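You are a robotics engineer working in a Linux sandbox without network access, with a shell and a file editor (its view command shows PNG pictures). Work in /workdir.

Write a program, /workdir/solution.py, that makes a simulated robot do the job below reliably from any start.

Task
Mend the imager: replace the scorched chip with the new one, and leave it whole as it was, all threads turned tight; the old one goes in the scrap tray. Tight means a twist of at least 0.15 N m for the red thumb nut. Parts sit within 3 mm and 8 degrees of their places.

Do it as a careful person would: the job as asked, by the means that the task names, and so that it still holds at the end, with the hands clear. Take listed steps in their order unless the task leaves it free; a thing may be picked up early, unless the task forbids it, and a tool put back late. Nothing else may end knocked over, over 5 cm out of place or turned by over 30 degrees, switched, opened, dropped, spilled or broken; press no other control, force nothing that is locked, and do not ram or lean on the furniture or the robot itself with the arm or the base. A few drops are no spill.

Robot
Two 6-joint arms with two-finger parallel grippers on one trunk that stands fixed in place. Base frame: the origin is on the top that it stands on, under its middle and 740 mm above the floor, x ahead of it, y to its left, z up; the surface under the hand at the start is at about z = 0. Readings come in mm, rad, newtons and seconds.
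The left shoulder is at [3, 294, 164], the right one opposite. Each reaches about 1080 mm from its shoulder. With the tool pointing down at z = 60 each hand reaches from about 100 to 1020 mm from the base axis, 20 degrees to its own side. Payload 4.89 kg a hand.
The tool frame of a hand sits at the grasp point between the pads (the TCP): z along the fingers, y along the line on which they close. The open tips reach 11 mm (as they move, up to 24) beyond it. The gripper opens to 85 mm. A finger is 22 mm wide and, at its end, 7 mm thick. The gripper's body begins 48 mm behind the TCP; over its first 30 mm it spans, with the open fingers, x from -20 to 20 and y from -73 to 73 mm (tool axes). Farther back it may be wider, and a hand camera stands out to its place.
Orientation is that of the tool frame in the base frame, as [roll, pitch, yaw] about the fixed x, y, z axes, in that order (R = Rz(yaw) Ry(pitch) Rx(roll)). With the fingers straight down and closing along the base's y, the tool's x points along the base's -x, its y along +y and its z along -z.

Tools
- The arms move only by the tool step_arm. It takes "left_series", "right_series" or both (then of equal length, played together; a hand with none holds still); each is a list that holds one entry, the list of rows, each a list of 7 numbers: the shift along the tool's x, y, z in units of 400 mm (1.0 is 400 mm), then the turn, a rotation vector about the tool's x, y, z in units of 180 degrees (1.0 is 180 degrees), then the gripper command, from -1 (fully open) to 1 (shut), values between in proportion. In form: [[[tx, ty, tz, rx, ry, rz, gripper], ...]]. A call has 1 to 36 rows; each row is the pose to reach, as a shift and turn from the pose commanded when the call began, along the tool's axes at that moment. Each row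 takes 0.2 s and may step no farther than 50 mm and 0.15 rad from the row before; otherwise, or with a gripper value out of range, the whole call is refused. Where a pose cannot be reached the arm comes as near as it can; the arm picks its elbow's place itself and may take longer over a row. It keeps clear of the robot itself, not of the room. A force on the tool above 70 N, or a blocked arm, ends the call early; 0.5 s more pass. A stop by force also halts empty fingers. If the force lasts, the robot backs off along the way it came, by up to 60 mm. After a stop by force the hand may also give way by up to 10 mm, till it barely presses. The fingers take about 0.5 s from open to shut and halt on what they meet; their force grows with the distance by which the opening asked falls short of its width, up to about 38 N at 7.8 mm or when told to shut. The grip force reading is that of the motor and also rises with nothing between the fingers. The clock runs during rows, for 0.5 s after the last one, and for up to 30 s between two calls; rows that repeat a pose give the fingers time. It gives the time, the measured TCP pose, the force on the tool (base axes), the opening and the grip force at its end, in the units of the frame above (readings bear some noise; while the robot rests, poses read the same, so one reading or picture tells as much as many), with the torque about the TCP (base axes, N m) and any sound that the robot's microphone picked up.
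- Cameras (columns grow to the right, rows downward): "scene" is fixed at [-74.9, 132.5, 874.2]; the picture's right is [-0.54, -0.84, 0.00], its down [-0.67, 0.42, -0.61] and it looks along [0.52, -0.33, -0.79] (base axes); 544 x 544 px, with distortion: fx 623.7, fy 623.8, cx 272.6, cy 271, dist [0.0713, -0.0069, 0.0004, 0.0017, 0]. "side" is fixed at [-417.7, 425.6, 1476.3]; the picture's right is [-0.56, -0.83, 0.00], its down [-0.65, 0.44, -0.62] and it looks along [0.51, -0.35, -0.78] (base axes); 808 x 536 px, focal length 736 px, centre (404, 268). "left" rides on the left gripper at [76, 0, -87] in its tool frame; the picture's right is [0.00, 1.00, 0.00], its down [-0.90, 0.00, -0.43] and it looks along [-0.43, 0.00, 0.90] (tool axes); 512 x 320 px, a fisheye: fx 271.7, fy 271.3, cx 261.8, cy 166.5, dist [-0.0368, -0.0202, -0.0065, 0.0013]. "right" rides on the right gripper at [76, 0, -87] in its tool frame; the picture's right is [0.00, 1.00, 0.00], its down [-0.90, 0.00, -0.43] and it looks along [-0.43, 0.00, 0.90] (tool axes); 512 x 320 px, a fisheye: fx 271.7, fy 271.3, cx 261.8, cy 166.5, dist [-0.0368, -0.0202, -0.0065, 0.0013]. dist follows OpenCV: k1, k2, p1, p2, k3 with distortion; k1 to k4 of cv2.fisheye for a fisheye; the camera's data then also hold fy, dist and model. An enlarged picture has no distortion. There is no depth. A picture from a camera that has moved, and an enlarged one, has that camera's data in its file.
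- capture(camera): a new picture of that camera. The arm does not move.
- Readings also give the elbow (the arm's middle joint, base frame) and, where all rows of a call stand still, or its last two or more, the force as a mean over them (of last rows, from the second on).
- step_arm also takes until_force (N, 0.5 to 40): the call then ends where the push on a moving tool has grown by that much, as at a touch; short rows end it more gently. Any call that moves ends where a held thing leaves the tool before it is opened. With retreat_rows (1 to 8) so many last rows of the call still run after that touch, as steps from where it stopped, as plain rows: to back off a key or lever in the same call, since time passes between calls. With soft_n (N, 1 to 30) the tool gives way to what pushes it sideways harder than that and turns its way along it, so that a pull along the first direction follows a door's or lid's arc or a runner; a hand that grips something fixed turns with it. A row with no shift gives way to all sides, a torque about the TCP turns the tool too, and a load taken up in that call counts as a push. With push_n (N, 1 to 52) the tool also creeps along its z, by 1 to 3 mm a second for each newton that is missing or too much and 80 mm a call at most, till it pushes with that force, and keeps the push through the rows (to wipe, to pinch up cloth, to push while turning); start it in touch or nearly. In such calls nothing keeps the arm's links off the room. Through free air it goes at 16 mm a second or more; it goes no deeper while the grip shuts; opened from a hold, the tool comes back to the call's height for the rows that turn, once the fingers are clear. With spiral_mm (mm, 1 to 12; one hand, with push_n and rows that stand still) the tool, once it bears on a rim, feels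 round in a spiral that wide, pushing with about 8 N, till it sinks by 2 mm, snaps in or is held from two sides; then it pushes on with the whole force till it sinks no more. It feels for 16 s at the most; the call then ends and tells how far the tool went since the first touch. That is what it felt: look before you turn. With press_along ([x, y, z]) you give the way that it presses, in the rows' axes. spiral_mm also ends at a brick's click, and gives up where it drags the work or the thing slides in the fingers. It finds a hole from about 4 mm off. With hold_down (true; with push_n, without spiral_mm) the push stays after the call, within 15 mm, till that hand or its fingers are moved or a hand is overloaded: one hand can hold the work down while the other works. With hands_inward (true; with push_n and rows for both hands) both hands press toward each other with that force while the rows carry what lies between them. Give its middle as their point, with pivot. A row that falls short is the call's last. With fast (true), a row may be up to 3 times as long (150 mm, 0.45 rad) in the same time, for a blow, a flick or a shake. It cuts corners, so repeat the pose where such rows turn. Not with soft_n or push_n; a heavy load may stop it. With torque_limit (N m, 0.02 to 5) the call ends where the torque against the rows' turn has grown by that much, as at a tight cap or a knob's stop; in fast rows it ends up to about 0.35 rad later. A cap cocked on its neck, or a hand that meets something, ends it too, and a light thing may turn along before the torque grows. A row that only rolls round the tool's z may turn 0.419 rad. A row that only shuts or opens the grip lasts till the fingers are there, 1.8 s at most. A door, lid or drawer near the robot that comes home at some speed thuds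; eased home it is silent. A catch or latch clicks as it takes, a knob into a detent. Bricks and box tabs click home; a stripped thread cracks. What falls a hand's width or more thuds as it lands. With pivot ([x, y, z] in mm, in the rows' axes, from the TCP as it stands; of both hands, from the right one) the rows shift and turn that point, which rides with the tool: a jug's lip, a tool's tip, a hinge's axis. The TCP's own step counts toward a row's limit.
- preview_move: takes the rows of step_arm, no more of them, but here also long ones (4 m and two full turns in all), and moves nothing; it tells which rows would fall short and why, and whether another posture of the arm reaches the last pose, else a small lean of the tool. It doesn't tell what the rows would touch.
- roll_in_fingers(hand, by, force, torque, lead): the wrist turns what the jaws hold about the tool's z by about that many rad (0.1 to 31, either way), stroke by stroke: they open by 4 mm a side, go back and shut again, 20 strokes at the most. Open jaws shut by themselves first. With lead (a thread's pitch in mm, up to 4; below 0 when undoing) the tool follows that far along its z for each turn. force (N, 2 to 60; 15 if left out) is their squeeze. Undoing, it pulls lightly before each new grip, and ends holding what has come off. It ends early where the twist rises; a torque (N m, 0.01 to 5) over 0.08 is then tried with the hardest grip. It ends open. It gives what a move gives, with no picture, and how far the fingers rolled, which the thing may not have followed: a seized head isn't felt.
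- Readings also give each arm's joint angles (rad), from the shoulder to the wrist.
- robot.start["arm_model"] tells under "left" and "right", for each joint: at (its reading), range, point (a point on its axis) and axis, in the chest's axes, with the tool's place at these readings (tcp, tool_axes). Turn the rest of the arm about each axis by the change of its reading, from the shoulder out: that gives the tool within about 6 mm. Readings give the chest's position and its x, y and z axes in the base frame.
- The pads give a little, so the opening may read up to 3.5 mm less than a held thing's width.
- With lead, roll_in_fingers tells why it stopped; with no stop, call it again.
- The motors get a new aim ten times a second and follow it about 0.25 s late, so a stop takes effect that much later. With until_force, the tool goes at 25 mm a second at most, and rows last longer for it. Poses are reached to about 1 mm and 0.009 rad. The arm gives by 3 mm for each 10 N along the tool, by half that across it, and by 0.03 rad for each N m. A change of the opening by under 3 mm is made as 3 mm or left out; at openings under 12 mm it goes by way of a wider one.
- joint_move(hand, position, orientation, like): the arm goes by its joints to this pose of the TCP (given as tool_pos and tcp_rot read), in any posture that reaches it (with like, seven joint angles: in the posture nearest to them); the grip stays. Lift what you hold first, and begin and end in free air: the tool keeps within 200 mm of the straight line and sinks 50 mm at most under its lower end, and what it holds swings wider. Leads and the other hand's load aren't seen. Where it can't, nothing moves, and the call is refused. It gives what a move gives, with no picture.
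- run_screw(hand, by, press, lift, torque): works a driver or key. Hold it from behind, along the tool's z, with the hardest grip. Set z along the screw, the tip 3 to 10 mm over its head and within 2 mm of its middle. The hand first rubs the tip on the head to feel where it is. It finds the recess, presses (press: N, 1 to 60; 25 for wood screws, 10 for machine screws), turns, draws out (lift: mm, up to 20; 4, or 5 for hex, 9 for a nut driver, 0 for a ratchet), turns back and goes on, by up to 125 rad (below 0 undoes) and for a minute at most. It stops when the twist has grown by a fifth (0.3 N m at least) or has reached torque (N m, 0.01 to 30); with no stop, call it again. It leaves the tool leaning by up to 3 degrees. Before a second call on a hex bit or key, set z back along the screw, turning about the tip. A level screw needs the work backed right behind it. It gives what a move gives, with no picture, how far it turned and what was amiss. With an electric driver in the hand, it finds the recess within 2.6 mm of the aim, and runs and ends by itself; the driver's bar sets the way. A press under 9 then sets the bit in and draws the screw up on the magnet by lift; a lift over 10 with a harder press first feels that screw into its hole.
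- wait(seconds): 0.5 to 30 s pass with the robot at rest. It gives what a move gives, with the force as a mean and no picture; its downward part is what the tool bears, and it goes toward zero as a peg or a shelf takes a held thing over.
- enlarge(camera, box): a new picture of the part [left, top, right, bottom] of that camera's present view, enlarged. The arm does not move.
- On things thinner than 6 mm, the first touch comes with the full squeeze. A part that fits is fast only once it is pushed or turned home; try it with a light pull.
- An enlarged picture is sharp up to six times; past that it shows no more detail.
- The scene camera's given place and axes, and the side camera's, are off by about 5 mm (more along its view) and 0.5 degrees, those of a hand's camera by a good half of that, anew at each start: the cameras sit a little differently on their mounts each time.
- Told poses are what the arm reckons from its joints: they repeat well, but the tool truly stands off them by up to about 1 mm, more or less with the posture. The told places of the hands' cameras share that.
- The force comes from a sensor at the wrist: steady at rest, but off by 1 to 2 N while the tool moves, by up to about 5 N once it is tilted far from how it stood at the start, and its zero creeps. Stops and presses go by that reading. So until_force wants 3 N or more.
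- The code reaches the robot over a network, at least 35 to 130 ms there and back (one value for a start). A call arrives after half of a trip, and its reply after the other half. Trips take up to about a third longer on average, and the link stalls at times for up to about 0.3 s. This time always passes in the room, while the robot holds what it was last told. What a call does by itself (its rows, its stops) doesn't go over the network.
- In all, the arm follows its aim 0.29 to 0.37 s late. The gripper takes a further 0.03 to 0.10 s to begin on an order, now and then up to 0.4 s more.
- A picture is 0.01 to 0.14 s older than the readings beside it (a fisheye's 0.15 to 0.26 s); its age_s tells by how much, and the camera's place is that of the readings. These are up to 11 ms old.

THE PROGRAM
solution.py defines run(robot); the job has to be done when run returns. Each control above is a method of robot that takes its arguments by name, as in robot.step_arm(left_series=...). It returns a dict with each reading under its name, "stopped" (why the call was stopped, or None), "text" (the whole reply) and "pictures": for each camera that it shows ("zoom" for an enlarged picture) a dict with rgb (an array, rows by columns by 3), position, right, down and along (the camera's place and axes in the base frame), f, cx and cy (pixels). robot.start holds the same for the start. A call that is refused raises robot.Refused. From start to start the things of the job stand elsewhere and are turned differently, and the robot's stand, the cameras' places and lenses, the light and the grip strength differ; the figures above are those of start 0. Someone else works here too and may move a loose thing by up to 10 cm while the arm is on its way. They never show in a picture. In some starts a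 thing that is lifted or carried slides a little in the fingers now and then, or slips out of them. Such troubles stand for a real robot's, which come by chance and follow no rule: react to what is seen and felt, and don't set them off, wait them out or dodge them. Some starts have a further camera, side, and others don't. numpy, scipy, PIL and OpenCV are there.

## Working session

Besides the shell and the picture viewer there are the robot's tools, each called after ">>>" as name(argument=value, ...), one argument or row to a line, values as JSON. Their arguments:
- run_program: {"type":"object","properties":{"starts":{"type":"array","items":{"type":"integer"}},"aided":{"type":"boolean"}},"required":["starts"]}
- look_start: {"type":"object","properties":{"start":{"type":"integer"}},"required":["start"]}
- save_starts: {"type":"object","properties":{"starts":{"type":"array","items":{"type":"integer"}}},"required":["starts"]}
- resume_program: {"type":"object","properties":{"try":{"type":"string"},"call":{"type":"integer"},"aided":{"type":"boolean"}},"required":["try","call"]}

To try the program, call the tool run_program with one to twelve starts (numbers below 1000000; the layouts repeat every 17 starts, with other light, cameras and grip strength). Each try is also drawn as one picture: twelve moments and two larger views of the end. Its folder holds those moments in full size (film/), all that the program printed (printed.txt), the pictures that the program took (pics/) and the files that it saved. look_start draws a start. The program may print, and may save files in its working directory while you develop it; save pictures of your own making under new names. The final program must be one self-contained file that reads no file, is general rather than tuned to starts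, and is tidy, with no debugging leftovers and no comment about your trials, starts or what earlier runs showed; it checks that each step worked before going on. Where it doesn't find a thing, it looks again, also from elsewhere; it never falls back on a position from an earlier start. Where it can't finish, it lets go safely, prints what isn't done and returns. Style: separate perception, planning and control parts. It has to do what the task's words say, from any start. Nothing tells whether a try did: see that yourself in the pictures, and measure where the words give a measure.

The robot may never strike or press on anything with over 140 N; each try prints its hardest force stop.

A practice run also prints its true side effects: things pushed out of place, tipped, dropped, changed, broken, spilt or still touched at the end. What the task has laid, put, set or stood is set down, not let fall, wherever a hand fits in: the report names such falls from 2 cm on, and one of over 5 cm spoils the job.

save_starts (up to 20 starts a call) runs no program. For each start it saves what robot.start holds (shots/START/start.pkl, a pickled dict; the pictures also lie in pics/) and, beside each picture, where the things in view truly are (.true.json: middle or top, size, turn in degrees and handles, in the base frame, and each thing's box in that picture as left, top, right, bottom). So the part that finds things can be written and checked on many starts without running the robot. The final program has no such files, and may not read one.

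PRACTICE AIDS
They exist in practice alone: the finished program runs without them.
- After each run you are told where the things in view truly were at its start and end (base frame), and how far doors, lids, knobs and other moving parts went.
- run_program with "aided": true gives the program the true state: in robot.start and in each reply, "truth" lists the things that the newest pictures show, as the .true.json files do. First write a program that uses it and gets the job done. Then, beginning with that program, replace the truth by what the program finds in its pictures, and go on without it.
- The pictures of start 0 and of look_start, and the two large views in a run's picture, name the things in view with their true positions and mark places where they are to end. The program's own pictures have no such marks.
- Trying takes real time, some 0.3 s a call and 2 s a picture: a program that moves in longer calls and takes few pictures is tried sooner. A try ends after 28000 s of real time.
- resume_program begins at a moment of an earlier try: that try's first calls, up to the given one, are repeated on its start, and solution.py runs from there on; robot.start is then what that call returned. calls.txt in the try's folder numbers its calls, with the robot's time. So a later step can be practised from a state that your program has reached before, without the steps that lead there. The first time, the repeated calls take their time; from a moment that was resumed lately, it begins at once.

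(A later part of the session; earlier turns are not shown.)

```bash
cd /workdir; cat src/00_head* src/10_* src/20_* src/30_* src/33_*
```

```text
"""Mend the imager: swap its scorched chip for the new one and put it together again.

The right hand does the work and looks with its own camera. Each part is found in pictures,
carried, and looked at again where it was put; a step that did not work is done anew.
"""

import itertools
from contextlib import contextmanager
from dataclasses import dataclass, field
from functools import cache, cached_property

import cv2
import numpy as np
from numpy.linalg import inv, norm
from scipy import ndimage
from scipy.spatial.transform import Rotation


class Mishap(Exception):
    """A step went wrong in a way that another attempt may put right."""


class Failure(Exception):
    """The job cannot be carried on."""


# --------------------------------------------------------------------------------------
# Geometry: poses are 4 x 4 matrices, lengths are mm, angles are rad
# --------------------------------------------------------------------------------------

UP = np.array([0.0, 0.0, 1.0])


def unit(vector):
    return np.asarray(vector, float) / norm(vector)


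def pose(place=(0, 0, 0), turn=(0, 0, 0)):
    """A pose from a place and either a rotation vector or a rotation matrix."""
    matrix = np.eye(4)
    turn = np.asarray(turn, float)
    matrix[:3, :3] = turn if turn.ndim == 2 else cv2.Rodrigues(turn)[0]
    matrix[:3, 3] = place
    return matrix


def level(x, y, z, yaw):
    return pose((x, y, z), (0, 0, yaw))


def raised(matrix, by):
    return pose(by * UP) @ matrix


def apply(matrix, points):
    return np.asarray(points, float) @ matrix[:3, :3].T + matrix[:3, 3]


def yaw_of(matrix):
    return np.arctan2(matrix[1, 0], matrix[0, 0])


def turn_of(matrix):
    return Rotation.from_matrix(matrix[:3, :3]).as_rotvec()


def angle_between(first, second):
    return np.arccos(np.clip(np.dot(first, second), -1, 1))


def difference(first, second):
    """How far two poses are apart, and by what angle."""
    step = inv(first) @ second
    return norm(step[:3, 3]), norm(turn_of(step))


def moved(matrix, frame, by):
    """A pose shifted along and turned about the axes of another frame."""
    return frame @ pose(by[:3], by[3:]) @ inv(frame) @ matrix


def directions(count):
    """Unit vectors that are spread evenly over all directions."""
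    height = np.linspace(1, -1, count)
    angle, radius = np.pi * (3 - np.sqrt(5)) * np.arange(count), np.sqrt(1 - height ** 2)
    return np.column_stack([radius * np.cos(angle), radius * np.sin(angle), height])


class Shape:
    """A rigid body made of boxes and upright drums, with the edges that a camera can see.

    A box is (x, y, length, width, bottom, top) and a drum is (x, y, radius, bottom, top).
    Rings (x, y, z, radius) and frames (x, y, z, length, width) are outlines on level faces.
    Blocks are boxes that take up room but have no edges of their own.
    """

    SPACING = 1.5
    SIDES = directions(90)

    def __init__(self, boxes=(), drums=(), rings=(), frames=(), blocks=()):
        self.boxes = [(np.array([x - l / 2, y - w / 2, z0]), np.array([x + l / 2, y + w / 2, z1]))
                      for x, y, l, w, z0, z1 in [*boxes, *blocks]]
        self.drums = list(drums)
        self.pieces = [np.array(list(itertools.product(*zip(low, high)))) for low, high in self.boxes]
        rims = [np.vstack([self._ring(x, y, z, r) for z in (z0, z1)]) for x, y, r, z0, z1 in drums]
        self.pieces += [rim[:, :3] for rim in rims]
        self.corners = np.vstack(self.pieces)
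        self.centre = (self.corners.min(0) + self.corners.max(0)) / 2
        self.radius = norm(self.corners - self.centre, axis=1).max()
        lines = rims + [self._ring(*ring) for ring in rings]
        for x, y, z, l, w in [*frames, *((x, y, z, l, w) for x, y, l, w, z0, z1 in boxes for z in (z0, z1))]:
            corners = [(x + i * l / 2, y + j * w / 2, z) for i, j in ((1, 1), (-1, 1), (-1, -1), (1, -1))]
            lines += [self._line(corners[k - 1], corners[k]) for k in range(4)]
        lines += [self._line((x + i * l / 2, y + j * w / 2, z0), (x + i * l / 2, y + j * w / 2, z1))
                  for x, y, l, w, z0, z1 in boxes if z1 - z0 > 4 for i in (1, -1) for j in (1, -1)]
        self.lines = np.vstack(lines)
        self.outline = self.lines[::1 + len(self.lines) // 100, :3]

    def _line(self, start, end):
        start, end = np.array(start, float), np.array(end, float)
        count = max(1, round(norm(end - start) / self.SPACING))
        share = (np.arange(count)[:, None] + 0.5) / count
        return np.hstack([start + share * (end - start), np.tile(unit(end - start), (count, 1))])

    def _ring(self, x, y, z, radius):
        angle = np.linspace(0, 2 * np.pi, max(20, round(2 * np.pi * radius / self.SPACING)), endpoint=False)
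        cos, sin, flat = np.cos(angle), np.sin(angle), np.zeros_like(angle)
        return np.column_stack([x + radius * cos, y + radius * sin, flat + z, -sin, cos, flat])

    def hides(self, points, eye, margin=-0.15):
        """Which points this shape, grown by the margin, hides from the eye (all in its own frame)."""
        ray = eye - points
        ray[np.abs(ray) < 1e-9] = 1e-9
        hidden = np.zeros(len(points), bool)
        for low, high in self.boxes:
            first, second = (low - margin - points) / ray, (high + margin - points) / ray
            enter, leave = np.minimum(first, second).max(1), np.maximum(first, second).min(1)
            hidden |= np.maximum(enter, 0) < np.minimum(leave, 1)
        for x, y, radius, bottom, top in self.drums:
            offset = points[:, :2] - (x, y)
            square = (ray[:, :2] ** 2).sum(1)
            middle = -(offset * ray[:, :2]).sum(1) / square
            half = np.sqrt(np.maximum(middle ** 2 - ((offset ** 2).sum(1) - (radius + margin) ** 2) / square, 0))
            first, second = (bottom - margin - points[:, 2]) / ray[:, 2], (top + margin - points[:, 2]) / ray[:, 2]
            enter = np.maximum(middle - half, np.minimum(first, second))
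            leave = np.minimum(middle + half, np.maximum(first, second))
            hidden |= np.maximum(enter, 0) < np.minimum(leave, 1)
        return hidden

    def contains(self, points):
        return self.hides(points, points + 1e-3, margin=-1)

    def edges_seen_from(self, eye):
        """Rows of a point on a visible edge and that edge's direction."""
        lines = [self.lines]
        for x, y, radius, bottom, top in self.drums:
            away = np.hypot(eye[0] - x, eye[1] - y)
            if away > 2 * radius:
                for side in (1, -1):
                    angle = np.arctan2(eye[1] - y, eye[0] - x) + side * np.arccos(radius / away)
                    limb = (x + radius * np.cos(angle), y + radius * np.sin(angle))
                    lines.append(self._line((*limb, bottom), (*limb, top)))
        lines = np.vstack(lines)
        return lines[~self.hides(lines[:, :3], eye)]

    @cached_property
    def sketches(self):
        """A few points of the visible edges, measured from the centre, as seen from each side."""
        seen = [self.edges_seen_from(self.centre + 300 * side) for side in self.SIDES]
        sketches = np.array([lines[np.linspace(0, len(lines) - 1, 72).astype(int)] for lines in seen])
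        sketches[..., :3] -= self.centre
        return sketches

    def resting(self, turn):
        """Its pose when it lies turned like that on the level z = 0, with its centre over the origin."""
        turned = pose(turn=turn)
        return pose((*-apply(turned, self.centre)[:2], -apply(turned, self.corners)[:, 2].min()), turn)


def pieces_of(things):
    """The corners of the convex pieces of some (shape, pose) pairs, the lowest piece first."""
    return sorted((apply(where, piece) for shape, where in things for piece in shape.pieces),
                  key=lambda corners: corners[:, 2].max())


# --------------------------------------------------------------------------------------
# The things of the job, and the hand
# --------------------------------------------------------------------------------------

STUD_X = 37.0
STUD_TOP = 94.5
NUT_ON_STUD = 5.0  # how far above its seat a nut rests before its thread has caught
PITCH = 0.8
TRAY_FLOOR = 4.0
LOOSE_HEIGHT = 32.0  # no loose thing that someone may have moved stands taller
FULL_GAP = 85.0
CAMERA = (76, 0, -87)  # about where the hand camera is in the tool frame


@dataclass(frozen=True)
class Grip:
    """A way to hold a part: the point between the pads, and how far the fingertips reach past it."""

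    pinch: tuple
    depth: float
    width: float
    turn: float
    seats: bool = True  # whether it holds the part steadily enough to fit it

    @property
    def opening(self):
        return self.width + 16


@dataclass(eq=False)
class Thing:
    """Something to be found or moved. Its pose is where it was last seen or put, if that is known."""

    name: str
    shape: Shape
    tone: tuple  # bounds of its redness, blueness and brightness, set against the table's
    skin: list  # points that show this tone from most sides
    grips: list = ()
    seat: np.ndarray = None  # its place in the imager
    lies: list = ()  # the turns in which it can lie other than upright
    round: bool = False
    reversible: bool = False  # it is the same upside down
    pose: np.ndarray = None
    rests: list = field(init=False)

    def __post_init__(self):
        self.skin = np.array(self.skin, float)
        self.rests = [self.shape.resting(turn) for turn in [(0, 0, 0), *self.lies]]

    @property
    def centre(self):
        return apply(self.pose, self.shape.centre)

    def apart(self, first, second):
        """How far its centre is in one pose from where it is in another."""
        return norm(apply(first, self.shape.centre) - apply(second, self.shape.centre))

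    def alike(self, where, reference):
        """Of the poses that look the same as the given one, that which is turned most like the reference."""
        middle = pose(self.shape.centre)
        if self.round:
            back = where[:3, :3].T @ reference[:3, :3]
            return where @ level(0, 0, 0, np.arctan2(back[1, 0] - back[0, 1], back[0, 0] + back[1, 1]))
        if self.reversible and where[2, 2] < 0:
            where = where @ middle @ pose(turn=(np.pi, 0, 0)) @ inv(middle)
        return min((where, where @ level(0, 0, 0, np.pi)), key=lambda same: difference(same, reference)[1])


def mirrored(x, y, *rest):
    return [(i * x, j * y, *rest) for i in (1, -1) for j in (1, -1)]


def at_studs(*rest):
    return [(STUD_X, 0, *rest), (-STUD_X, 0, *rest)]


def lattice(xs, ys, zs):
    return list(itertools.product(xs, ys, zs))


def grips(pinch, depth, width, turns=(0, np.pi), seats=True):
    return [Grip(pinch, depth, width, turn, seats) for turn in turns]


def slab(width):
    return Shape(boxes=[(0, 0, 90, width, 0, 8)],
                 rings=[ring for z in (0, 8) for ring in (*at_studs(z, 3.25), (0, 0, z, 8))])


def chip(name, tone):
    return Thing(name, Shape(boxes=[(0, 0, 41.4, 31.4, 0, 9.7)], frames=[(0, 0, 9.8, 22, 13)]), tone,
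                 lattice((-16.5, 16.5), (-9, 0, 9), (7,)) + lattice((-5, 5), (-12, 12), (7,)),
                 grips((0, 0, 6), 3, 32) + grips((0, 0, 6), 3, 42, (np.pi / 2, -np.pi / 2), seats=False),
                 pose(52 * UP), [(np.pi / 2, 0, 0), (-np.pi / 2, 0, 0), (0, np.pi / 2, 0), (np.pi, 0, 0)])


def nut(side):
    return Thing("thumb nut", Shape(drums=[(0, 0, 11.25, 22, 32), (0, 0, 5.1, 3, 22), (0, 0, 7.45, 0, 3)],
                                    rings=[(0, 0, 0, 2.67), (0, 0, 32, 2.67)]),
                 RED, lattice((-5, 5), (-5, 5), (27,)) + lattice((0,), (0,), (2, 7, 12, 17)),
                 grips((0, 0, 27), 6, 22, np.arange(12) * np.pi / 6), pose((side * STUD_X, 0, 85)),
                 [(0, 1.4, 0), (np.pi, 0, 0)], round=True)


RED = ((0.85, -0.5, -3), (4, 0.35, 1.5))
BASE_PLATE, BODY, LENS = (0, 0, 170, 100, 0, 6.5), (0, 0, 108, 70, 8, 49), (0, -60, 38, 50, 10, 50)
CHAMFERED = [(0, 0, 167, 97, 6.5, 8), (0, 0, 102, 64, 49, 52)]
CONNECTORS = [(0, 23.5, 56, 8, 2, 13), (0, -23.5, 56, 8, 2, 13)]


class Kit:
    """All things of the job."""

    def __init__(self):
        self.whole = Thing(
            "imager", Shape(boxes=[BASE_PLATE, BODY, (0, 0, 112, 56, 70, 72), (0, 0, 92, 34, 80, 85)],
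                            drums=at_studs(11.25, 107, 117)),
            RED, [(side * STUD_X + x, y, 113) for side in (1, -1) for x in (-4, 4) for y in (-4, 4)])
        self.housing = Thing(
            "housing", Shape(boxes=[BASE_PLATE, BODY, *mirrored(23.4, 14.85, 2.2, 9, 52, 55.3),
                                    *mirrored(19.9, 18.35, 9, 2.2, 52, 55.3)],
                             drums=at_studs(4.5, 52, 59.3) + at_studs(2.45, 59.3, STUD_TOP),
                             rings=mirrored(76.4, 40.4, 8.5, 3), blocks=[*CHAMFERED, LENS],
                             frames=[(0, 0, 8, 167, 97), (0, 0, 52, 102, 64), (0, 0, 52, 24, 16)]), (), [])
        self.tray = Thing(
            "scrap tray", Shape(frames=[(0, 0, 0, 130, 100), (0, 0, 25, 130, 100), (0, 0, 25, 123, 93),
                                        (0, 0, TRAY_FLOOR, 123, 93)],
                                blocks=[(0, 0, 130, 100, 0, TRAY_FLOOR)]
                                + [(side * 63, 0, 3, 99, 0, 25) for side in (1, -1)]
                                + [(0, side * 48, 129, 3, 0, 25) for side in (1, -1)]),
            ((0.4, -3, -1.5), (1.0, -0.55, 1)), lattice((-52, -20, 20, 52), (-37, 37), (12,)))
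        self.old_chip = chip("scorched chip", ((0.47, -0.5, -2), (0.9, -0.06, -0.1)))
        self.new_chip = chip("new chip", ((0.22, -0.4, -0.4), (0.65, 0.1, 2)))
        self.frame = Thing("contact frame", slab(36), ((0.42, -0.8, -1.2), (0.85, -0.25, 1)),
                           lattice((-28, -16, 16, 28), (-11, 11), (4,)), grips((0, 0, 5), 3.5, 36),
                           pose(62 * UP), [(np.pi / 2, 0, 0)], reversible=True)
        self.board = Thing(
            "driver board", Shape(boxes=[(0, 0, 112, 56, 0, 2), *CONNECTORS, *mirrored(44, 21, 11, 9, 2, 3.4)],
                                  rings=[*at_studs(2, 3.25), (0, 0, 2, 8)],
                                  frames=[(0, side * 23.5, 13, 50, 3) for side in (1, -1)]),
            ((-0.8, -1, -2), (0.2, -0.2, 0.4)), lattice((-48, -28, -16, 16, 28, 48), (-8, 8), (1,)),
            grips((0, 0, 7), 4.8, 55), pose(70 * UP), [(np.pi, 0, 0)])
        self.plate = Thing("backing plate", slab(28), ((-0.4, 0.24, -2), (0.4, 1, 0.6)),
                           lattice((-28, -16, 16, 28), (-8, 8), (4,)),
                           grips((0, 0, 5), 3, 28) + grips((44, 0, 5), 1.7, 28, seats=False)
                           + grips((-44, 0, 5), 1.7, 28, seats=False),
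                           pose(72 * UP), [(np.pi / 2, 0, 0)], reversible=True)
        self.cooler = Thing(
            "cooler", Shape(boxes=[(0, 0, 92, 34, 0, 5), *((k * 4.55, 0, 1.5, 34, 5, 20) for k in range(-4, 5))],
                            rings=at_studs(0, 3.25) + at_studs(5, 3.25)),
            ((0.24, -0.2, -1), (0.6, 0.15, 2)), lattice((-42, -28, 28, 42), (-10, 10), (3,)),
            grips((0, 0, 12), 6.7, 34), pose(80 * UP), [(np.pi, 0, 0), (np.pi / 2, 0, 0)])
        self.nuts = [nut(1), nut(-1)]
        self.stack = [self.frame, self.board, self.plate, self.cooler]
        self.built_in = [self.old_chip, *self.stack, *self.nuts]
        self.all = [self.housing, self.tray, self.new_chip, *self.built_in]

    def assemble(self, imager):
        """Take the imager to stand whole at a pose."""
        self.housing.pose = imager
        for part in self.built_in:
            part.pose = self.seat_of(part)

    def seat_of(self, part):
        return self.housing.pose @ part.seat

    def placed(self, but=None):
        """The (shape, pose) pairs of the things whose places are known."""
        return [(thing.shape, thing.pose) for thing in self.all if thing is not but and thing.pose is not None]


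def tip_reach(gap):
    """How far the fingertips stand beyond the TCP at an opening."""
    return np.sqrt(57.1 ** 2 - (gap / 2 - 5) ** 2) - 32.2


def fingers(gap):
    """The boxes of the fingers, their links and the palm at an opening, in the tool frame."""
    tip = tip_reach(gap)
    return [(0, 0, 44, 130, -80, -42)] + [box for side in (1, -1) for box in (
        (0, side * (gap / 2 + 4), 22, 8, tip - 38, tip),
        (0, side * (gap / 2 + 10), 24, 8, tip - 38, tip - 12),
        (0, side * (gap / 2 + 16), 38, 30, tip - 70, tip - 36))]


@cache
def hand_points(gap):
    """Points on the outline of the whole hand, with its camera and wrist, in the tool frame."""
    body = Shape(boxes=[(0, 0, 40, 146, -80, -48), (80, 0, 44, 40, -125, -78), (-45, 0, 24, 50, -125, -80)],
                 drums=[(0, 0, 42, -140, -80), (0, 0, 42, -200, -170), (0, 0, 65, -300, -230)])
    return np.vstack([Shape(boxes=fingers(gap)).lines[::2, :3], body.lines[::7, :3]])


# --------------------------------------------------------------------------------------
# Perception: pictures
# --------------------------------------------------------------------------------------

TABLE_TONE = ((-0.22, -0.16, -9), (0.17, 0.16, 9))
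BEARINGS = 8


def sample(image, pixels):
    pixels = np.asarray(pixels, np.float32)
    return cv2.remap(image, pixels[..., 0], pixels[..., 1], cv2.INTER_LINEAR)


class View:
    """An undistorted picture of the hand camera, with where the hand stood and how wide it was open."""

    def __init__(self, picture, tool, gap, mount):
        self.rgb = picture["rgb"].astype(np.float32)
        self.focal = picture["f"]
        self.centre = np.array([picture["cx"], picture["cy"]])
        self.size = np.array(self.rgb.shape[1::-1])
        axes = np.column_stack([picture["right"], picture["down"], picture["along"]])
        self.told = pose(picture["position"], Rotation.from_matrix(axes).as_matrix())
        self.hand = (Shape(boxes=fingers(gap)), tool)
        self.remount(mount)
        smooth = cv2.GaussianBlur(self.rgb, (0, 0), 0.9)
        self.slopes = [cv2.Sobel(smooth, cv2.CV_32F, 1 - k, k, scale=1 / 8) for k in (0, 1)]
        self.grain = max(0.25, np.median(np.sqrt((self.slopes[0] ** 2 + self.slopes[1] ** 2).sum(2))))

    def remount(self, mount):
        """Correct the camera's told pose by how it truly sits on its mount."""
        self.camera = self.told @ mount
        self.eye = self.camera[:3, 3]

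    def project(self, points):
        seen = (points - self.eye) @ self.camera[:3, :3]
        return self.focal * seen[..., :2] / np.maximum(seen[..., 2:], 1.0) + self.centre

    def cells(self, points):
        """The row and column that show each point; those outside of the picture fall on its border."""
        pixels = np.clip(self.project(points) + 0.5, 0, self.size - 1).astype(int)
        return pixels[..., 1], pixels[..., 0]

    def screen(self, things):
        """For each pixel, the height below which some (shape, pose) pairs may hide what lies there."""
        heights = np.full(self.rgb.shape[:2], -np.inf, np.float32)
        for piece in pieces_of(things):
            outline = cv2.convexHull(self.project(piece).astype(np.int32))
            cv2.fillConvexPoly(heights, outline, float(piece[:, 2].max()))
        return heights

    @cached_property
    def open(self):
        """Which pixels lie inside the border and beside the fingers."""
        return np.pad(np.isinf(self.screen([self.hand]))[2:-2, 2:-2], 2)

    @cached_property
    def tone(self):
        """Redness, blueness and brightness, set against the table's so that the light drops out."""
        red, green, blue = cv2.split(np.log(cv2.GaussianBlur(self.rgb, (0, 0), 1.3) + 4))
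        tone = np.dstack([red - green, blue - green, green])
        table = (tone[..., 0] < -0.2) & (np.abs(tone[..., 1]) < 0.22)
        return tone - (np.median(tone[table], axis=0) if table.any() else 0)

    def tinted(self, bounds):
        return ((self.tone > bounds[0]) & (self.tone < bounds[1])).all(2) & self.open

    @cached_property
    def edge_distances(self):
        """For each bearing, how far each pixel is from an edge that runs that way."""
        by_x, by_y = self.slopes
        edges = cv2.Canny(*((16 * slope).astype(np.int16) for slope in self.slopes),
                          16 * 1.5 * self.grain, 16 * 3 * self.grain, L2gradient=True) > 0
        doubled = np.arctan2(-2 * (by_x * by_y).sum(2), (by_y ** 2 - by_x ** 2).sum(2))
        runs = [edges & (np.cos(doubled - 2 * np.pi * k / BEARINGS) > 0.78) for k in range(BEARINGS)]
        return np.array([cv2.distanceTransform((~run).astype(np.uint8), cv2.DIST_L2, 3) for run in runs])

    def shows(self, points, others=()):
        """Which points are in the picture, hidden neither by the hand nor by other (shape, pose) pairs."""
        pixels = self.project(points)
        shown = ((pixels > 3) & (pixels < self.size - 4)).all(1)
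        for shape, where in [self.hand, *others]:
            back = inv(where)
            shown[shown] = ~shape.hides(apply(back, points[shown]), apply(back, self.eye), margin=0.4)
        return shown

    def match(self, shape, where, reach, others=()):
        """Seek each visible edge of a shape in the picture, up to so many pixels to either side.

        Gives the edge points (shape frame), their normals in the picture, where along these the
        picture's edge lies, how far that is from the shape's edge, and its clearness (0 to 1).
        """
        lines = shape.edges_seen_from(apply(inv(where), self.eye))
        points, ways = np.hsplit(lines[self.shows(apply(where, lines[:, :3]), others)], 2)
        if not len(points):
            return points, np.zeros((0, 2)), np.zeros(0), np.zeros(0), np.zeros(0)
        pixels = self.project(apply(where, points))
        along = self.project(apply(where, points + 0.1 * ways)) - pixels
        normals = along[:, ::-1] * (1, -1) / np.maximum(norm(along, axis=1, keepdims=True), 1e-9)
        steps = np.arange(-reach - 0.5, reach + 0.51, 0.5)
        probes = pixels[:, None] + steps[:, None] * normals[:, None]
        by_x, by_y = (sample(slope, probes) for slope in self.slopes)
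        nx, ny = normals[:, 0, None, None], normals[:, 1, None, None]
        across, askew = ((by_x * nx + by_y * ny) ** 2).sum(2), ((by_x * ny - by_y * nx) ** 2).sum(2)
        strength = np.sqrt(np.maximum(across - 3 * askew, 0))
        before, here, after = strength[:, :-2], strength[:, 1:-1], strength[:, 2:]
        clear = (here >= before) * (here > after) * here ** 2 / (here ** 2 + (3 * self.grain) ** 2)
        merit = clear * here ** 0.25 * np.exp(-(steps[1:-1] / reach) ** 2)
        best = (np.arange(len(points)), merit.argmax(1))
        bend = np.minimum(before[best] - 2 * here[best] + after[best], -1e-6)
        offsets = steps[1:-1][best[1]] + np.clip(0.25 * (before[best] - after[best]) / bend, -0.25, 0.25)
        return points, normals, (pixels * normals).sum(1) + offsets, offsets, clear[best]


# --------------------------------------------------------------------------------------
# Perception: a map of heights
# --------------------------------------------------------------------------------------

CELL = 2.0
MAP_CORNER = np.array([-150.0, -800.0])
MAP_SIZE = (500, 560)
MAP = np.dstack([*(np.indices(MAP_SIZE) * CELL + MAP_CORNER[:, None, None]), np.zeros(MAP_SIZE)])


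def under(grid, points):
    """What a map holds below each point."""
    index = np.clip((points[..., :2] - MAP_CORNER) / CELL + 0.5, 0, np.array(MAP_SIZE) - 1).astype(int)
    return grid[index[..., 0], index[..., 1]]


def overlap(heights, points):
    """How far some points would have to rise to be clear; below zero if they are."""
    return (under(heights, points) - points[..., 2]).max(-1)


def distance_from(place):
    return norm(MAP[..., :2] - place[:2], axis=2)


def distance_to(mask):
    return cv2.distanceTransform((~mask).astype(np.uint8), cv2.DIST_L2, 5) * CELL


def widened(heights, margin):
    width = 1 + 2 * round(margin / CELL)
    return cv2.dilate(heights, cv2.getStructuringElement(cv2.MORPH_ELLIPSE, (width, width)))


def heights_of(things):
    """A map of the tops of some (shape, pose) pairs."""
    heights = np.zeros(MAP_SIZE, np.float32)
    for piece in pieces_of(things):
        outline = np.round(16 * (piece[:, 1::-1] - MAP_CORNER[::-1]) / CELL).astype(np.int32)
        cv2.fillConvexPoly(heights, cv2.convexHull(outline), float(piece[:, 2].max()), shift=4)
    return heights


class Ground:
    """Where the table has been seen bare, and how high to reckon with whatever else stands on it."""

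    def __init__(self, arm_base):
        self.robot = (distance_from(np.zeros(2)) < 55) | (distance_from(arm_base) < 70)
        self.bare = np.zeros(MAP_SIZE, bool)
        self.barred = np.zeros(MAP_SIZE, bool)
        self.tall = self.robot
        self.strange = np.zeros(MAP_SIZE, np.float32)

    def learn(self, views, things):
        """Take in the bare table in some views. What else is there is low if it is narrow, and tall if wide."""
        for view in views:
            self.bare |= ndimage.binary_opening(view.tinted(TABLE_TONE), iterations=2)[view.cells(MAP)]
        self.bare |= distance_to(heights_of(things) > 0) < 5
        taken = ndimage.binary_opening(~self.bare, iterations=3, border_value=1) | self.robot
        self.tall = taken & (distance_to(distance_to(~taken) > 42) < 60)
        heights = np.where(self.tall, np.minimum(40 + 4 * distance_to(~self.tall), 280), 11 * taken)
        self.strange = heights.astype(np.float32)

    @property
    def low(self):
        """Where the things of the job may be."""
        return distance_to(self.tall) > 12

    def bar(self, place, radius):
        """Put nothing more where something unseen was in the way."""
        self.barred |= distance_from(place) < radius

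    def heights(self, things):
        return np.maximum(self.strange, heights_of(things))
```

```bash
cd /workdir; cat src/35_* src/50_*
```

```text
# --------------------------------------------------------------------------------------
# Perception: finding things in pictures
# --------------------------------------------------------------------------------------

ANY_WAY = (3, 3, 3, 0.1, 0.1, 0.1)
LEVEL = (3, 3, 1e-3, 1e-5, 1e-5, 0.1)
IN_FINGERS = (3, 0.4, 2, 0.01, 0.06, 0.01)


def adjust(views, things, spread, others=(), reaches=(6, 4, 3, 2)):
    """Find the numbers that best lay shapes on the edges in the views.

    things(numbers) gives the (shape, pose) pairs; spread tells how far each number may well be from 0.
    """
    spread = np.asarray(spread, float)
    scaled = np.zeros(len(spread))
    for reach in reaches:
        placed = things(scaled * spread)
        matches = [(k, view, view.match(*thing, reach, [*others, *placed[:k], *placed[k + 1:]]))
                   for view in views for k, thing in enumerate(placed)]

        def misses(trial):
            tried = things(trial * spread)
            return np.concatenate([(view.project(apply(tried[k][1], points)) * normals).sum(1) - goal
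                                   for k, view, (points, normals, goal, _, _) in matches])

        clear = np.concatenate([match[4] for _, _, match in matches])
        for _ in range(3):
            miss = misses(scaled)
            slopes = np.column_stack([(misses(scaled + step) - miss) / 1e-2 for step in 1e-2 * np.eye(len(spread))])
            weights = 0.3 * clear / (1 + (miss / (0.3 * reach)) ** 2)
            scaled -= np.linalg.solve(slopes.T @ (weights[:, None] * slopes) + np.eye(len(spread)),
                                      slopes.T @ (weights * miss) + scaled)
    return scaled * spread


def agreement(views, shape, where, others=()):
    """The share of a shape's visible edges that the views bear out; less if most of them are hidden."""
    matches = [view.match(shape, where, 2, others) for view in views]
    merit = np.concatenate([clear * (np.abs(offsets) < 1.6) for _, _, _, offsets, clear in matches])
    facing = sum(len(shape.edges_seen_from(apply(inv(where), view.eye))) for view in views)
    return merit.sum() / max(len(merit), 0.7 * facing)


def tint(views, thing, where, others=()):
    """The share of a thing's visible skin that has its tone."""
    points = apply(where, thing.skin)
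    tinted = np.concatenate([view.tinted(thing.tone)[view.cells(points[view.shows(points, others)])]
                             for view in views])
    return tinted.mean() if len(tinted) else 0.5


def attitude(thing, ups):
    """How likely a thing is to lie with such directions of its own upward: best upright, or else on a flat side."""
    ups = np.asarray(ups)[..., None, :]
    if thing.round:
        ups = np.stack([-np.hypot(ups[..., 0], ups[..., 1]), 0 * ups[..., 1], ups[..., 2]], -1)
    elif thing.reversible:
        ups = np.abs(ups)
    off = angle_between((ups * [rest[2, :3] for rest in thing.rests]).sum(-1), 1)
    return ((1 - 0.2 * np.tanh(off / 0.5) ** 2) * ([1] + [0.93] * len(thing.lies))).max(-1)


def soundness(thing, where, others):
    """A thing neither lies inside others nor floats higher than something unknown below could hold it."""
    outline = apply(where, thing.shape.outline)
    core = outline + 2.5 * (apply(where, thing.shape.centre) - outline) / thing.shape.radius
    inside = core[:, 2] < -1.5
    for shape, there in others:
        inside |= shape.contains(apply(inv(there), core))
    floating = -overlap(widened(heights_of(others), 2), outline)
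    return 1 / (1 + (inside.mean() / 0.2) ** 2) / (1 + (max(0, floating - 11) / 10) ** 2)


@dataclass
class Sighting:
    pose: np.ndarray
    merit: float


def refine(views, thing, guess, spread, others=(), axes=np.eye(3)):
    """Lay a thing on the views from a close guess, letting it shift along and turn about the given axes."""
    frame = pose(apply(guess, thing.shape.centre), axes)
    by = adjust(views, lambda trial: [(thing.shape, moved(guess, frame, trial))], spread, others)
    where = moved(guess, frame, by)
    toned = min(1, 0.3 + 1.2 * tint(views, thing, where, others))
    return Sighting(where, agreement(views, thing.shape, where, others) * toned)


def find_lying(views, thing, guess, others):
    """Refine a guess at a thing that lies somewhere, and weigh how well it could lie so."""
    seen = refine(views, thing, guess, ANY_WAY if thing.grips else LEVEL, others)
    return Sighting(seen.pose, seen.merit * attitude(thing, seen.pose[2, :3]) * soundness(thing, seen.pose, others))


class Swarm:
    """Many rough guesses at a thing's pose, which are weighed all at once."""

    def __init__(self, views, thing, turns, centres, others=(), support=None):
        self.views, self.thing, self.turns, self.centres, self.support = views, thing, turns, centres, support
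        self.priors = np.ones(len(centres))
        self.tints = [cv2.GaussianBlur(view.tinted(thing.tone).astype(np.float32), (0, 0), 1.5) for view in views]
        self.screens = [np.where(view.open, view.screen(others) - 4, np.inf) for view in views]

    def _placed(self, offsets):
        return offsets @ self.turns.transpose(0, 2, 1) + self.centres[:, None]

    def weigh(self, slack):
        """Sort the guesses by how near their edges lie to the pictures', and by how they cover the thing's tone."""
        shape = self.thing.shape
        skin = self._placed(self.thing.skin - shape.centre)
        outline = self._placed(shape.outline - shape.centre)
        around = self._placed(1.7 * (shape.outline[::4] - shape.centre))
        hits, counts = np.zeros((2, 3, len(self.centres)))
        for view, tinted, screen in zip(self.views, self.tints, self.screens):
            toward = view.eye - self.centres
            sketch = shape.sketches[((toward[:, None] @ self.turns)[:, 0] @ shape.SIDES.T).argmax(1)]
            edges = self._placed(sketch[..., :3])
            along = view.project(self._placed(sketch[..., :3] + sketch[..., 3:])) - view.project(edges)
            bearing = np.round(np.arctan2(along[..., 1], along[..., 0]) * BEARINGS / np.pi).astype(int) % BEARINGS
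            leeway = 0.7 + slack * view.focal / norm(toward, axis=1, keepdims=True)
            for k, points in enumerate((edges, skin, around)):
                cells = view.cells(points)
                shown = points[..., 2] > screen[cells]
                found = tinted[cells] if k else 1 / (1 + (view.edge_distances[(bearing, *cells)] / leeway) ** 2)
                hits[k] += (shown * found).mean(1)
                counts[k] += shown.mean(1)
        on_edges, on_skin, on_around = hits / (counts + 0.4)
        priors = 1 - 0.6 * on_around ** 2
        if self.support is not None:
            priors *= plausibility(outline, self.support, 4 + 2 * slack)
        order = np.argsort(-on_edges * (0.25 + on_skin) * priors * attitude(self.thing, self.turns[:, 2]))
        self.turns, self.centres, self.priors = self.turns[order], self.centres[order], priors[order]

    def leaders(self, count, apart, turned):
        """The best guesses that differ from all better ones by so many mm or such an angle, half at most in a spot."""
        free, chosen = np.ones(len(self.centres), bool), []
        while free.any() and len(chosen) < count:
            k = free.argmax()
            chosen.append(k)
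            away = norm(self.centres - self.centres[k], axis=1)
            cosines = np.einsum("nij,ij->nj", self.turns, self.turns[k])
            same = (away < apart) & (cosines[:, 2] > np.cos(turned))
            if not self.thing.round:
                same &= np.abs(cosines[:, 0]) > np.cos(turned)
            free &= ~same & (away > 30 if (away[chosen] < 30).sum() >= count / 2 else True)
        return chosen

    def breed(self, count, slack, spread, random):
        """Replace the guesses by the leading ones and scattered copies of them."""
        turned = slack / self.thing.shape.radius
        parents = self.leaders(count, 2 * slack, min(3 * turned, 0.6))
        scatter = random.normal(size=(30, len(parents), 6)) * random.random((30, 1, 1)) * (np.array(spread) > 0.01)
        scatter[0] = 0
        scatter, parents = scatter.reshape(-1, 6), np.tile(parents, 30)
        self.centres = self.centres[parents] + slack * scatter[:, :3]
        self.turns = Rotation.from_rotvec(1.5 * turned * scatter[:, 3:]).as_matrix() @ self.turns[parents]

    def pose(self, index):
        return pose(self.centres[index], self.turns[index]) @ pose(-self.thing.shape.centre)


def plausibility(outlines, support, slack):
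    """A thing neither floats nor lies inside others, and is likelier low than high."""
    clearance = outlines[..., 2] - under(support, outlines)
    amiss = np.maximum(clearance.min(-1), 0) + np.maximum(-np.median(clearance, axis=-1), 0)
    return 1 / (1 + (amiss / slack) ** 2) / (1 + outlines[..., 2].min(-1) / 500)


def likely_centres(views, thing, others, support, region):
    """Points in a region where the centre of a thing could be, and how well its tone shows round each."""
    spots = MAP[::2, ::2][region[::2, ::2]]
    tops = under(widened(support, min(thing.shape.radius / 2, 25)), spots)
    lying = [apply(rest, thing.shape.centre)[2] for rest in thing.rests]
    centres = np.vstack([spots[z < tops + max(lying) + 3] + z * UP for z in np.arange(min(lying), 135, 6)])
    centres = centres[centres[:, 2] > under(support, centres)]
    reach = norm(thing.skin - thing.shape.centre, axis=1).min()
    hits = count = 0
    for view in views:
        width = 3 + 2 * int(reach * view.focal / view.eye[2])
        tinted = cv2.morphologyEx(view.tinted(thing.tone).astype(np.uint8), cv2.MORPH_OPEN, np.ones((3, 3)))
        cells = view.cells(centres)
        shown = view.open[cells] * (centres[:, 2] > view.screen(others)[cells]).astype(float)
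        hits += shown * cv2.dilate(tinted, np.ones((width, width)))[cells]
        count += shown
    return centres, (hits / (count + 0.5)) ** 6 / (1 + (centres[:, 2] / 30) ** 2)


def search(views, thing, others, region):
    """Sightings of a thing that lies in a region of the map, on the table or on others; the likeliest first."""
    spread = ANY_WAY if thing.grips else LEVEL
    support = widened(heights_of(others if thing.grips else []), 2)
    centres, chances = likely_centres(views, thing, others, support, region)
    if not chances.sum():
        return []
    random, count = np.random.default_rng(0), 6000
    rests = random.choice([rest[:3, :3] for rest in thing.rests + thing.rests[:1] * 2], count)
    tilts = random.normal(size=(count, 3)) * random.choice([0, 0.15, 0.5], (count, 1)) * bool(thing.grips)
    yaws = random.uniform(-np.pi, np.pi, (count, 1)) * UP
    swarm = Swarm(views, thing, (Rotation.from_rotvec(tilts) * Rotation.from_rotvec(yaws)).as_matrix() @ rests,
                  centres[random.choice(len(centres), count, p=chances / chances.sum())], others, support)
    swarm.weigh(5)
    for parents, slack in ((120, 6), (80, 5), (50, 4), (40, 3), (30, 2.2), (24, 1.6), (20, 1.1)):
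        swarm.breed(parents, slack, spread, random)
        swarm.weigh(0.6 * slack)
    leaders = swarm.leaders(10, 4, 0.25)
    sightings = [find_lying(views, thing, swarm.pose(k), others) for k in leaders]
    return [sightings[k] for k in np.argsort(-swarm.priors[leaders] * [seen.merit for seen in sightings])]


def find_in_hand(view, part, expected, pinch, others):
    """A held part may have slid along the pads and swung about the point where they pinch it."""
    tool = view.hand[1]
    frame = pose(apply(expected, pinch), tool[:3, :3])
    guesses = np.array([moved(expected, frame, (x, 0, z, 0, swing, 0)) for x, z, swing in itertools.product(
        np.arange(-15, 15.1, 1.5), np.arange(-3, 12.1, 1.5), np.arange(-0.56, 0.57, 0.07))])
    swarm = Swarm([view], part, guesses[:, :3, :3], guesses[:, :3, :3] @ part.shape.centre + guesses[:, :3, 3])
    swarm.weigh(0.8)
    unmoved, *slid = [refine([view], part, guess, IN_FINGERS, others, tool[:3, :3])
                      for guess in [expected, *map(swarm.pose, swarm.leaders(8, 2.5, 0.12))]]
    best = max(slid, key=lambda seen: seen.merit)
    return best if best.merit > 1.08 * unmoved.merit else unmoved


def settled(views, thing, seen, others):
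    """The sighting made level on the table or in the tray, if the views bear that out as well."""
    centre = apply(seen.pose, thing.shape.centre)
    for floor in (0, TRAY_FLOOR):
        if seen.pose[2, 2] > np.cos(0.2) and abs(centre[2] - floor - thing.shape.centre[2]) < 2.5:
            flat = refine(views, thing, level(*centre[:2], floor, yaw_of(seen.pose)) @ thing.rests[0], LEVEL, others)
            if flat.merit > 0.92 * seen.merit:
                return flat
    return seen


def lens_forward(views, imager):
    """The imager's outline looks the same from both sides; its dark lens tells which is the front."""
    def brightness(where):
        points = apply(where, lattice((-8, 0, 8), (-62, -70, -78), (32,)))
        return np.median([view.tone[..., 2][view.cells(point)] for view in views for point in points
                          if view.open[view.cells(point)]] or [0])
    return min((imager, imager @ level(0, 0, 0, np.pi)), key=brightness)


def calibrate(views, things, imager, mount, reaches):
    """How the camera sits on its mount, and where the imager stands, from views round the latter."""
    def placed(numbers):
        for view in views:
            view.remount(mount @ pose(numbers[:3], numbers[3:6]))
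        return [(shape, imager @ level(*numbers[6:8], 0, numbers[8]) @ seat) for shape, seat in things]

    numbers = adjust(views, placed, (2, 2, 2, 0.005, 0.005, 0.005, 3, 3, 0.03), reaches=reaches)
    placed(numbers)
    return mount @ pose(numbers[:3], numbers[3:6]), imager @ level(*numbers[6:8], 0, numbers[8])


# --------------------------------------------------------------------------------------
# Planning: routes, viewpoints, grasps and places to put things
# --------------------------------------------------------------------------------------


class Wrist:
    """Relates tool poses to the angle of the arm's last joint, so that routes never run into its stop."""

    LIMIT = 2.85

    def __init__(self, model):
        points, axes = np.array(model["point"]), np.array(model["axis"])
        self.base = points[0, :2]
        self.length = points[5, 2] - model["tcp"][2]
        self.offset = np.dot(points[6] - points[0], axes[1])

    def _spoke(self, place, pointing):
        """From the axis of the arm's base to the wrist, as a complex number."""
        return complex(*((place - self.length * pointing)[:2] - self.base))

    def across(self, place, pointing=-UP):
        """The direction of the elbow's axis."""
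        spoke = self._spoke(place, pointing)
        heading = np.angle(spoke) - np.arcsin(np.clip(self.offset / abs(spoke), -1, 1))
        return np.array([-np.sin(heading), np.cos(heading), 0])

    def room(self, tool):
        return abs(self._spoke(tool[:3, 3], tool[:3, 2]))

    def angle(self, tool):
        across = self.across(tool[:3, 3], tool[:3, 2])
        return np.arctan2(across @ tool[:3, 0], across @ tool[:3, 1])

    def tool(self, place, angle, pointing=-UP):
        across = self.across(np.asarray(place, float), pointing)
        closing = unit(across - pointing * (across @ pointing))
        return pose(place, np.column_stack([np.cross(closing, pointing), closing, pointing])) @ level(0, 0, 0, angle)

    def between(self, start, end, share):
        """A pose on the way from one to another: round the arm's base, with the wrist turning evenly."""
        first, last = (self._spoke(tool[:3, 3], tool[:3, 2]) for tool in (start, end))
        spoke = first * (last / first) ** share
        mixed = (1 - share) * start + share * end
        pointing = unit(mixed[:3, 2])
        place = (*(self.base + (spoke.real, spoke.imag) + self.length * pointing[:2]), mixed[2, 3])
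        return self.tool(place, (1 - share) * self.angle(start) + share * self.angle(end), pointing)

    def route(self, start, end, stride=35, turn=0.14):
        """Even steps from one pose to another, none longer than stride or turning by more than turn."""
        count = 1
        while True:
            path = [self.between(start, end, (k + 1) / count) for k in range(count)]
            excess = np.max(np.array(list(map(difference, [start] + path, path))) / (stride, turn))
            if excess <= 1:
                return path
            count = max(count + 1, int(count * excess))


@dataclass
class Hold:
    """How a part sits in the hand: its pose is in the tool frame."""

    part: Thing
    grip: Grip
    pose: np.ndarray

    def tool_for(self, where):
        return where @ inv(self.pose)


@dataclass
class Target:
    """A pose that a part may be brought to, and how much less welcome it is than the best."""

    pose: np.ndarray
    cost: float = 0.0
    in_imager: bool = False


def backed_off(tool, by):
    return tool @ pose(-by * UP)


def hold_of(part, grip, lean, rise):
    """The hold that results when the hand leans about its closing line, with its lowest corner kept as deep."""
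    turn = (level(0, 0, 0, grip.turn) @ pose(turn=(np.pi, 0, 0)) @ pose(turn=(0, lean, 0)))[:3, :3]
    down = -UP if part.pose[2, 2] > 0.85 else -part.pose[2, :3]
    slope = np.arctan2(down @ turn[:, 0], down @ turn[:, 2])
    sine, depth = abs(np.sin(slope)), grip.depth - rise
    aside = min(11 - depth * sine, 20 * abs(slope))
    ahead = (depth - (11 - aside) * sine) / max(np.cos(slope), 0.3) - tip_reach(grip.width)
    return Hold(part, grip, inv(pose(grip.pinch + turn @ (-np.sign(slope) * aside, 0, ahead), turn)))


class Planner:
    """Chooses poses and routes for the hand from what is known of the things and the ground."""

    def __init__(self, wrist, kit, ground, reaches):
        self.wrist, self.kit, self.ground, self.reaches = wrist, kit, ground, reaches

    def heights(self, but=None):
        return self.ground.heights(self.kit.placed(but))

    def shortfalls(self, tools, gaps, hold=None):
        """How far the hand and its load would have to rise at each pose to pass well clear of everything."""
        points = np.vstack([hand_points(gap) for gap in gaps]
                           + ([apply(hold.pose, hold.part.shape.lines[::2, :3])] if hold else []))
        heights = np.maximum(widened(self.heights(hold and hold.part), 14), LOOSE_HEIGHT - 4) + 12
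        return np.array([max(0, overlap(heights, apply(tool, points))) for tool in tools])

    def route(self, start, end, gaps, hold=None):
        """Straight up as far as need be, across above all that is in the way, and straight down."""
        across = [start] + self.wrist.route(start, end, stride=25)
        told = np.array([tool[2, 3] for tool in across])
        needed = told + ndimage.maximum_filter1d(self.shortfalls(across, gaps, hold), 3)
        flown = np.minimum(np.maximum.accumulate(needed), np.maximum.accumulate(needed[::-1])[::-1])
        corners = [start, *map(raised, across, flown - told), end]
        return [tool for before, after in zip(corners, corners[1:]) if max(difference(before, after)) > 1e-3
                for tool in self.wrist.route(before, after)] or [end]

    def viewpoint(self, point, angle, distance):
        """A pose that points at a point, leaning outward where the arm's base is too near for pointing down."""
        outward = unit((*(point[:2] - self.wrist.base), 0))
        for lean in np.arange(0, 0.81, 0.1):
            pointing = -np.cos(lean) * UP - np.sin(lean) * outward
            tool = self.wrist.tool(point - distance * pointing, angle, pointing)
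            if self.wrist.room(tool) > 275:
                break
        return raised(tool, self.shortfalls([tool], [FULL_GAP])[0])

    def awkwardness(self, tool, grip, heights):
        """The cost of having the hand at a pose: for leaning, for being cramped, and for touching things."""
        tilt, room, angle = angle_between(tool[:3, 2], -UP), self.wrist.room(tool), abs(self.wrist.angle(tool))
        if tilt > 1.1 or room < 195 or angle > self.wrist.LIMIT:
            return np.inf
        clash = max(overlap(heights, apply(tool, hand_points(gap))) for gap in (grip.width, grip.opening))
        return 3 * tilt + max(0, 270 - room) / 15 + 0.1 * angle + 3 * max(0, clash + 1)

    def grasps(self, part, spoilt):
        """(cost, hold) pairs for taking a part where it lies, the cheapest first.

        A nut is best not held end on to the camera, which then could not tell how it swings.
        """
        heights, found = self.heights(part), []
        for grip, lean, rise in itertools.product(part.grips, np.arange(-31, 32) / 10, (0, 1.5, 3)):
            hold = hold_of(part, grip, lean, rise)
            tool = hold.tool_for(part.pose)
            cost = self.awkwardness(tool, grip, heights)
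            if np.isfinite(cost):
                cost += 2 * abs(lean) * (part.pose[2, 2] > 0.85) + rise + 4 * abs(tool[2, 1]) + 0.5 * (not grip.seats)
                cost += 3 * (part.round and abs(unit(apply(tool, CAMERA) - part.centre) @ part.pose[:3, 2]) > 0.9)
                cost += 3 * sum(np.all(np.array(difference(tool, tried)) < (4, 0.25)) for tried in spoilt)
                found.append((cost, hold))
        return sorted(found, key=lambda pair: pair[0])

    def release_pose(self, hold, target, heights):
        """Where the hand lets go: on the studs that is as low as the fingers get."""
        tool = hold.tool_for(target.pose)
        if target.in_imager:
            tool = raised(tool, np.clip(overlap(heights, apply(tool, hand_points(hold.grip.width))) + 0.7, 0, 11))
        return tool

    def cost_of_putting(self, hold, target, heights):
        tool = self.release_pose(hold, target, heights)
        if target.in_imager and not (hold.grip.seats and angle_between(tool[:3, 2], -UP) < 0.13):
            return np.inf
        return target.cost + self.awkwardness(tool, hold.grip, heights)

    def choose_grasp(self, part, targets, spoilt):
        """The hold in which a part is best taken, so that it can be put at one of the targets."""
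        heights, plans = self.heights(part), []
        for cost, hold in self.grasps(part, spoilt)[:120]:
            if cost < 25 + min((plan[0] for plan in plans), default=np.inf):
                plans.append((cost + min(self.cost_of_putting(hold, target, heights) for target in targets), hold))
        for cost, hold in sorted(plans, key=lambda plan: plan[0])[:40]:
            tool = hold.tool_for(part.pose)
            if cost < 60 and self.reaches([backed_off(tool, 40), tool]):
                return hold
        raise Failure(f"there is no way to take hold of the {part.name} where it lies")

    def choose_target(self, hold, targets):
        heights = self.heights(hold.part)
        costs = np.array([self.cost_of_putting(hold, target, heights) for target in targets])
        for k in np.argsort(costs)[:20]:
            if np.isfinite(costs[k]) and self.reaches([hold.tool_for(targets[k].pose)]):
                return targets[k]
        raise Mishap(f"the {hold.part.name} cannot be put down as it is held")

    def targets_in_imager(self, part):
        seat = raised(self.kit.seat_of(part), NUT_ON_STUD if part.round else 0)
        count = 12 if part.round else 2 if part is self.kit.new_chip else 1
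        return [Target(seat @ level(0, 0, 0, 2 * np.pi * k / count), in_imager=True) for k in range(count)]

    def targets_in_tray(self, part):
        spots = [(apply(self.kit.tray.pose, (x, y, TRAY_FLOOR)), np.hypot(x, y) / 25)
                 for x in (0, -26, 26) for y in (0, -11, 11)]
        return [Target(level(*spot, yaw_of(self.kit.tray.pose) + k * np.pi / 6), cost)
                for spot, cost in spots if not under(self.ground.barred, spot) for k in range(12)]

    def targets_on_table(self, part, cost=0.0):
        """Free places near the imager: upright, or for a part that is upside down also halfway to that."""
        imager = self.kit.housing.pose
        free = distance_to((self.heights(part) > 0) | self.ground.barred) - part.shape.radius
        reach = distance_from(self.wrist.base)
        costs = (distance_from(imager[:3, 3]) + 8 * np.maximum(0, 30 - free) + 4 * np.maximum(0, 290 - reach)
                 + 4 * np.maximum(0, reach - 620) + 3 * np.maximum(0, 120 - distance_to(self.ground.tall))) / 200
        costs[free < 10] = np.inf
        rests = [(part.rests[0], 0)] + [(rest, 20) for rest in part.rests if part.pose[2, 2] + 0.5 < rest[2, 2] < 0.9]
        targets = []
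        for _ in range(3):
            cell = np.unravel_index(costs.argmin(), MAP_SIZE)
            for (rest, detour), turn in itertools.product(rests, np.arange(-5, 7) * np.pi / 6):
                targets.append(Target(level(*MAP[cell], yaw_of(imager) + turn) @ rest,
                                      cost + costs[cell] + detour + 0.2 * abs(turn) * (not part.round)))
            costs[distance_from(MAP[cell]) < 90] = np.inf
        return targets
```

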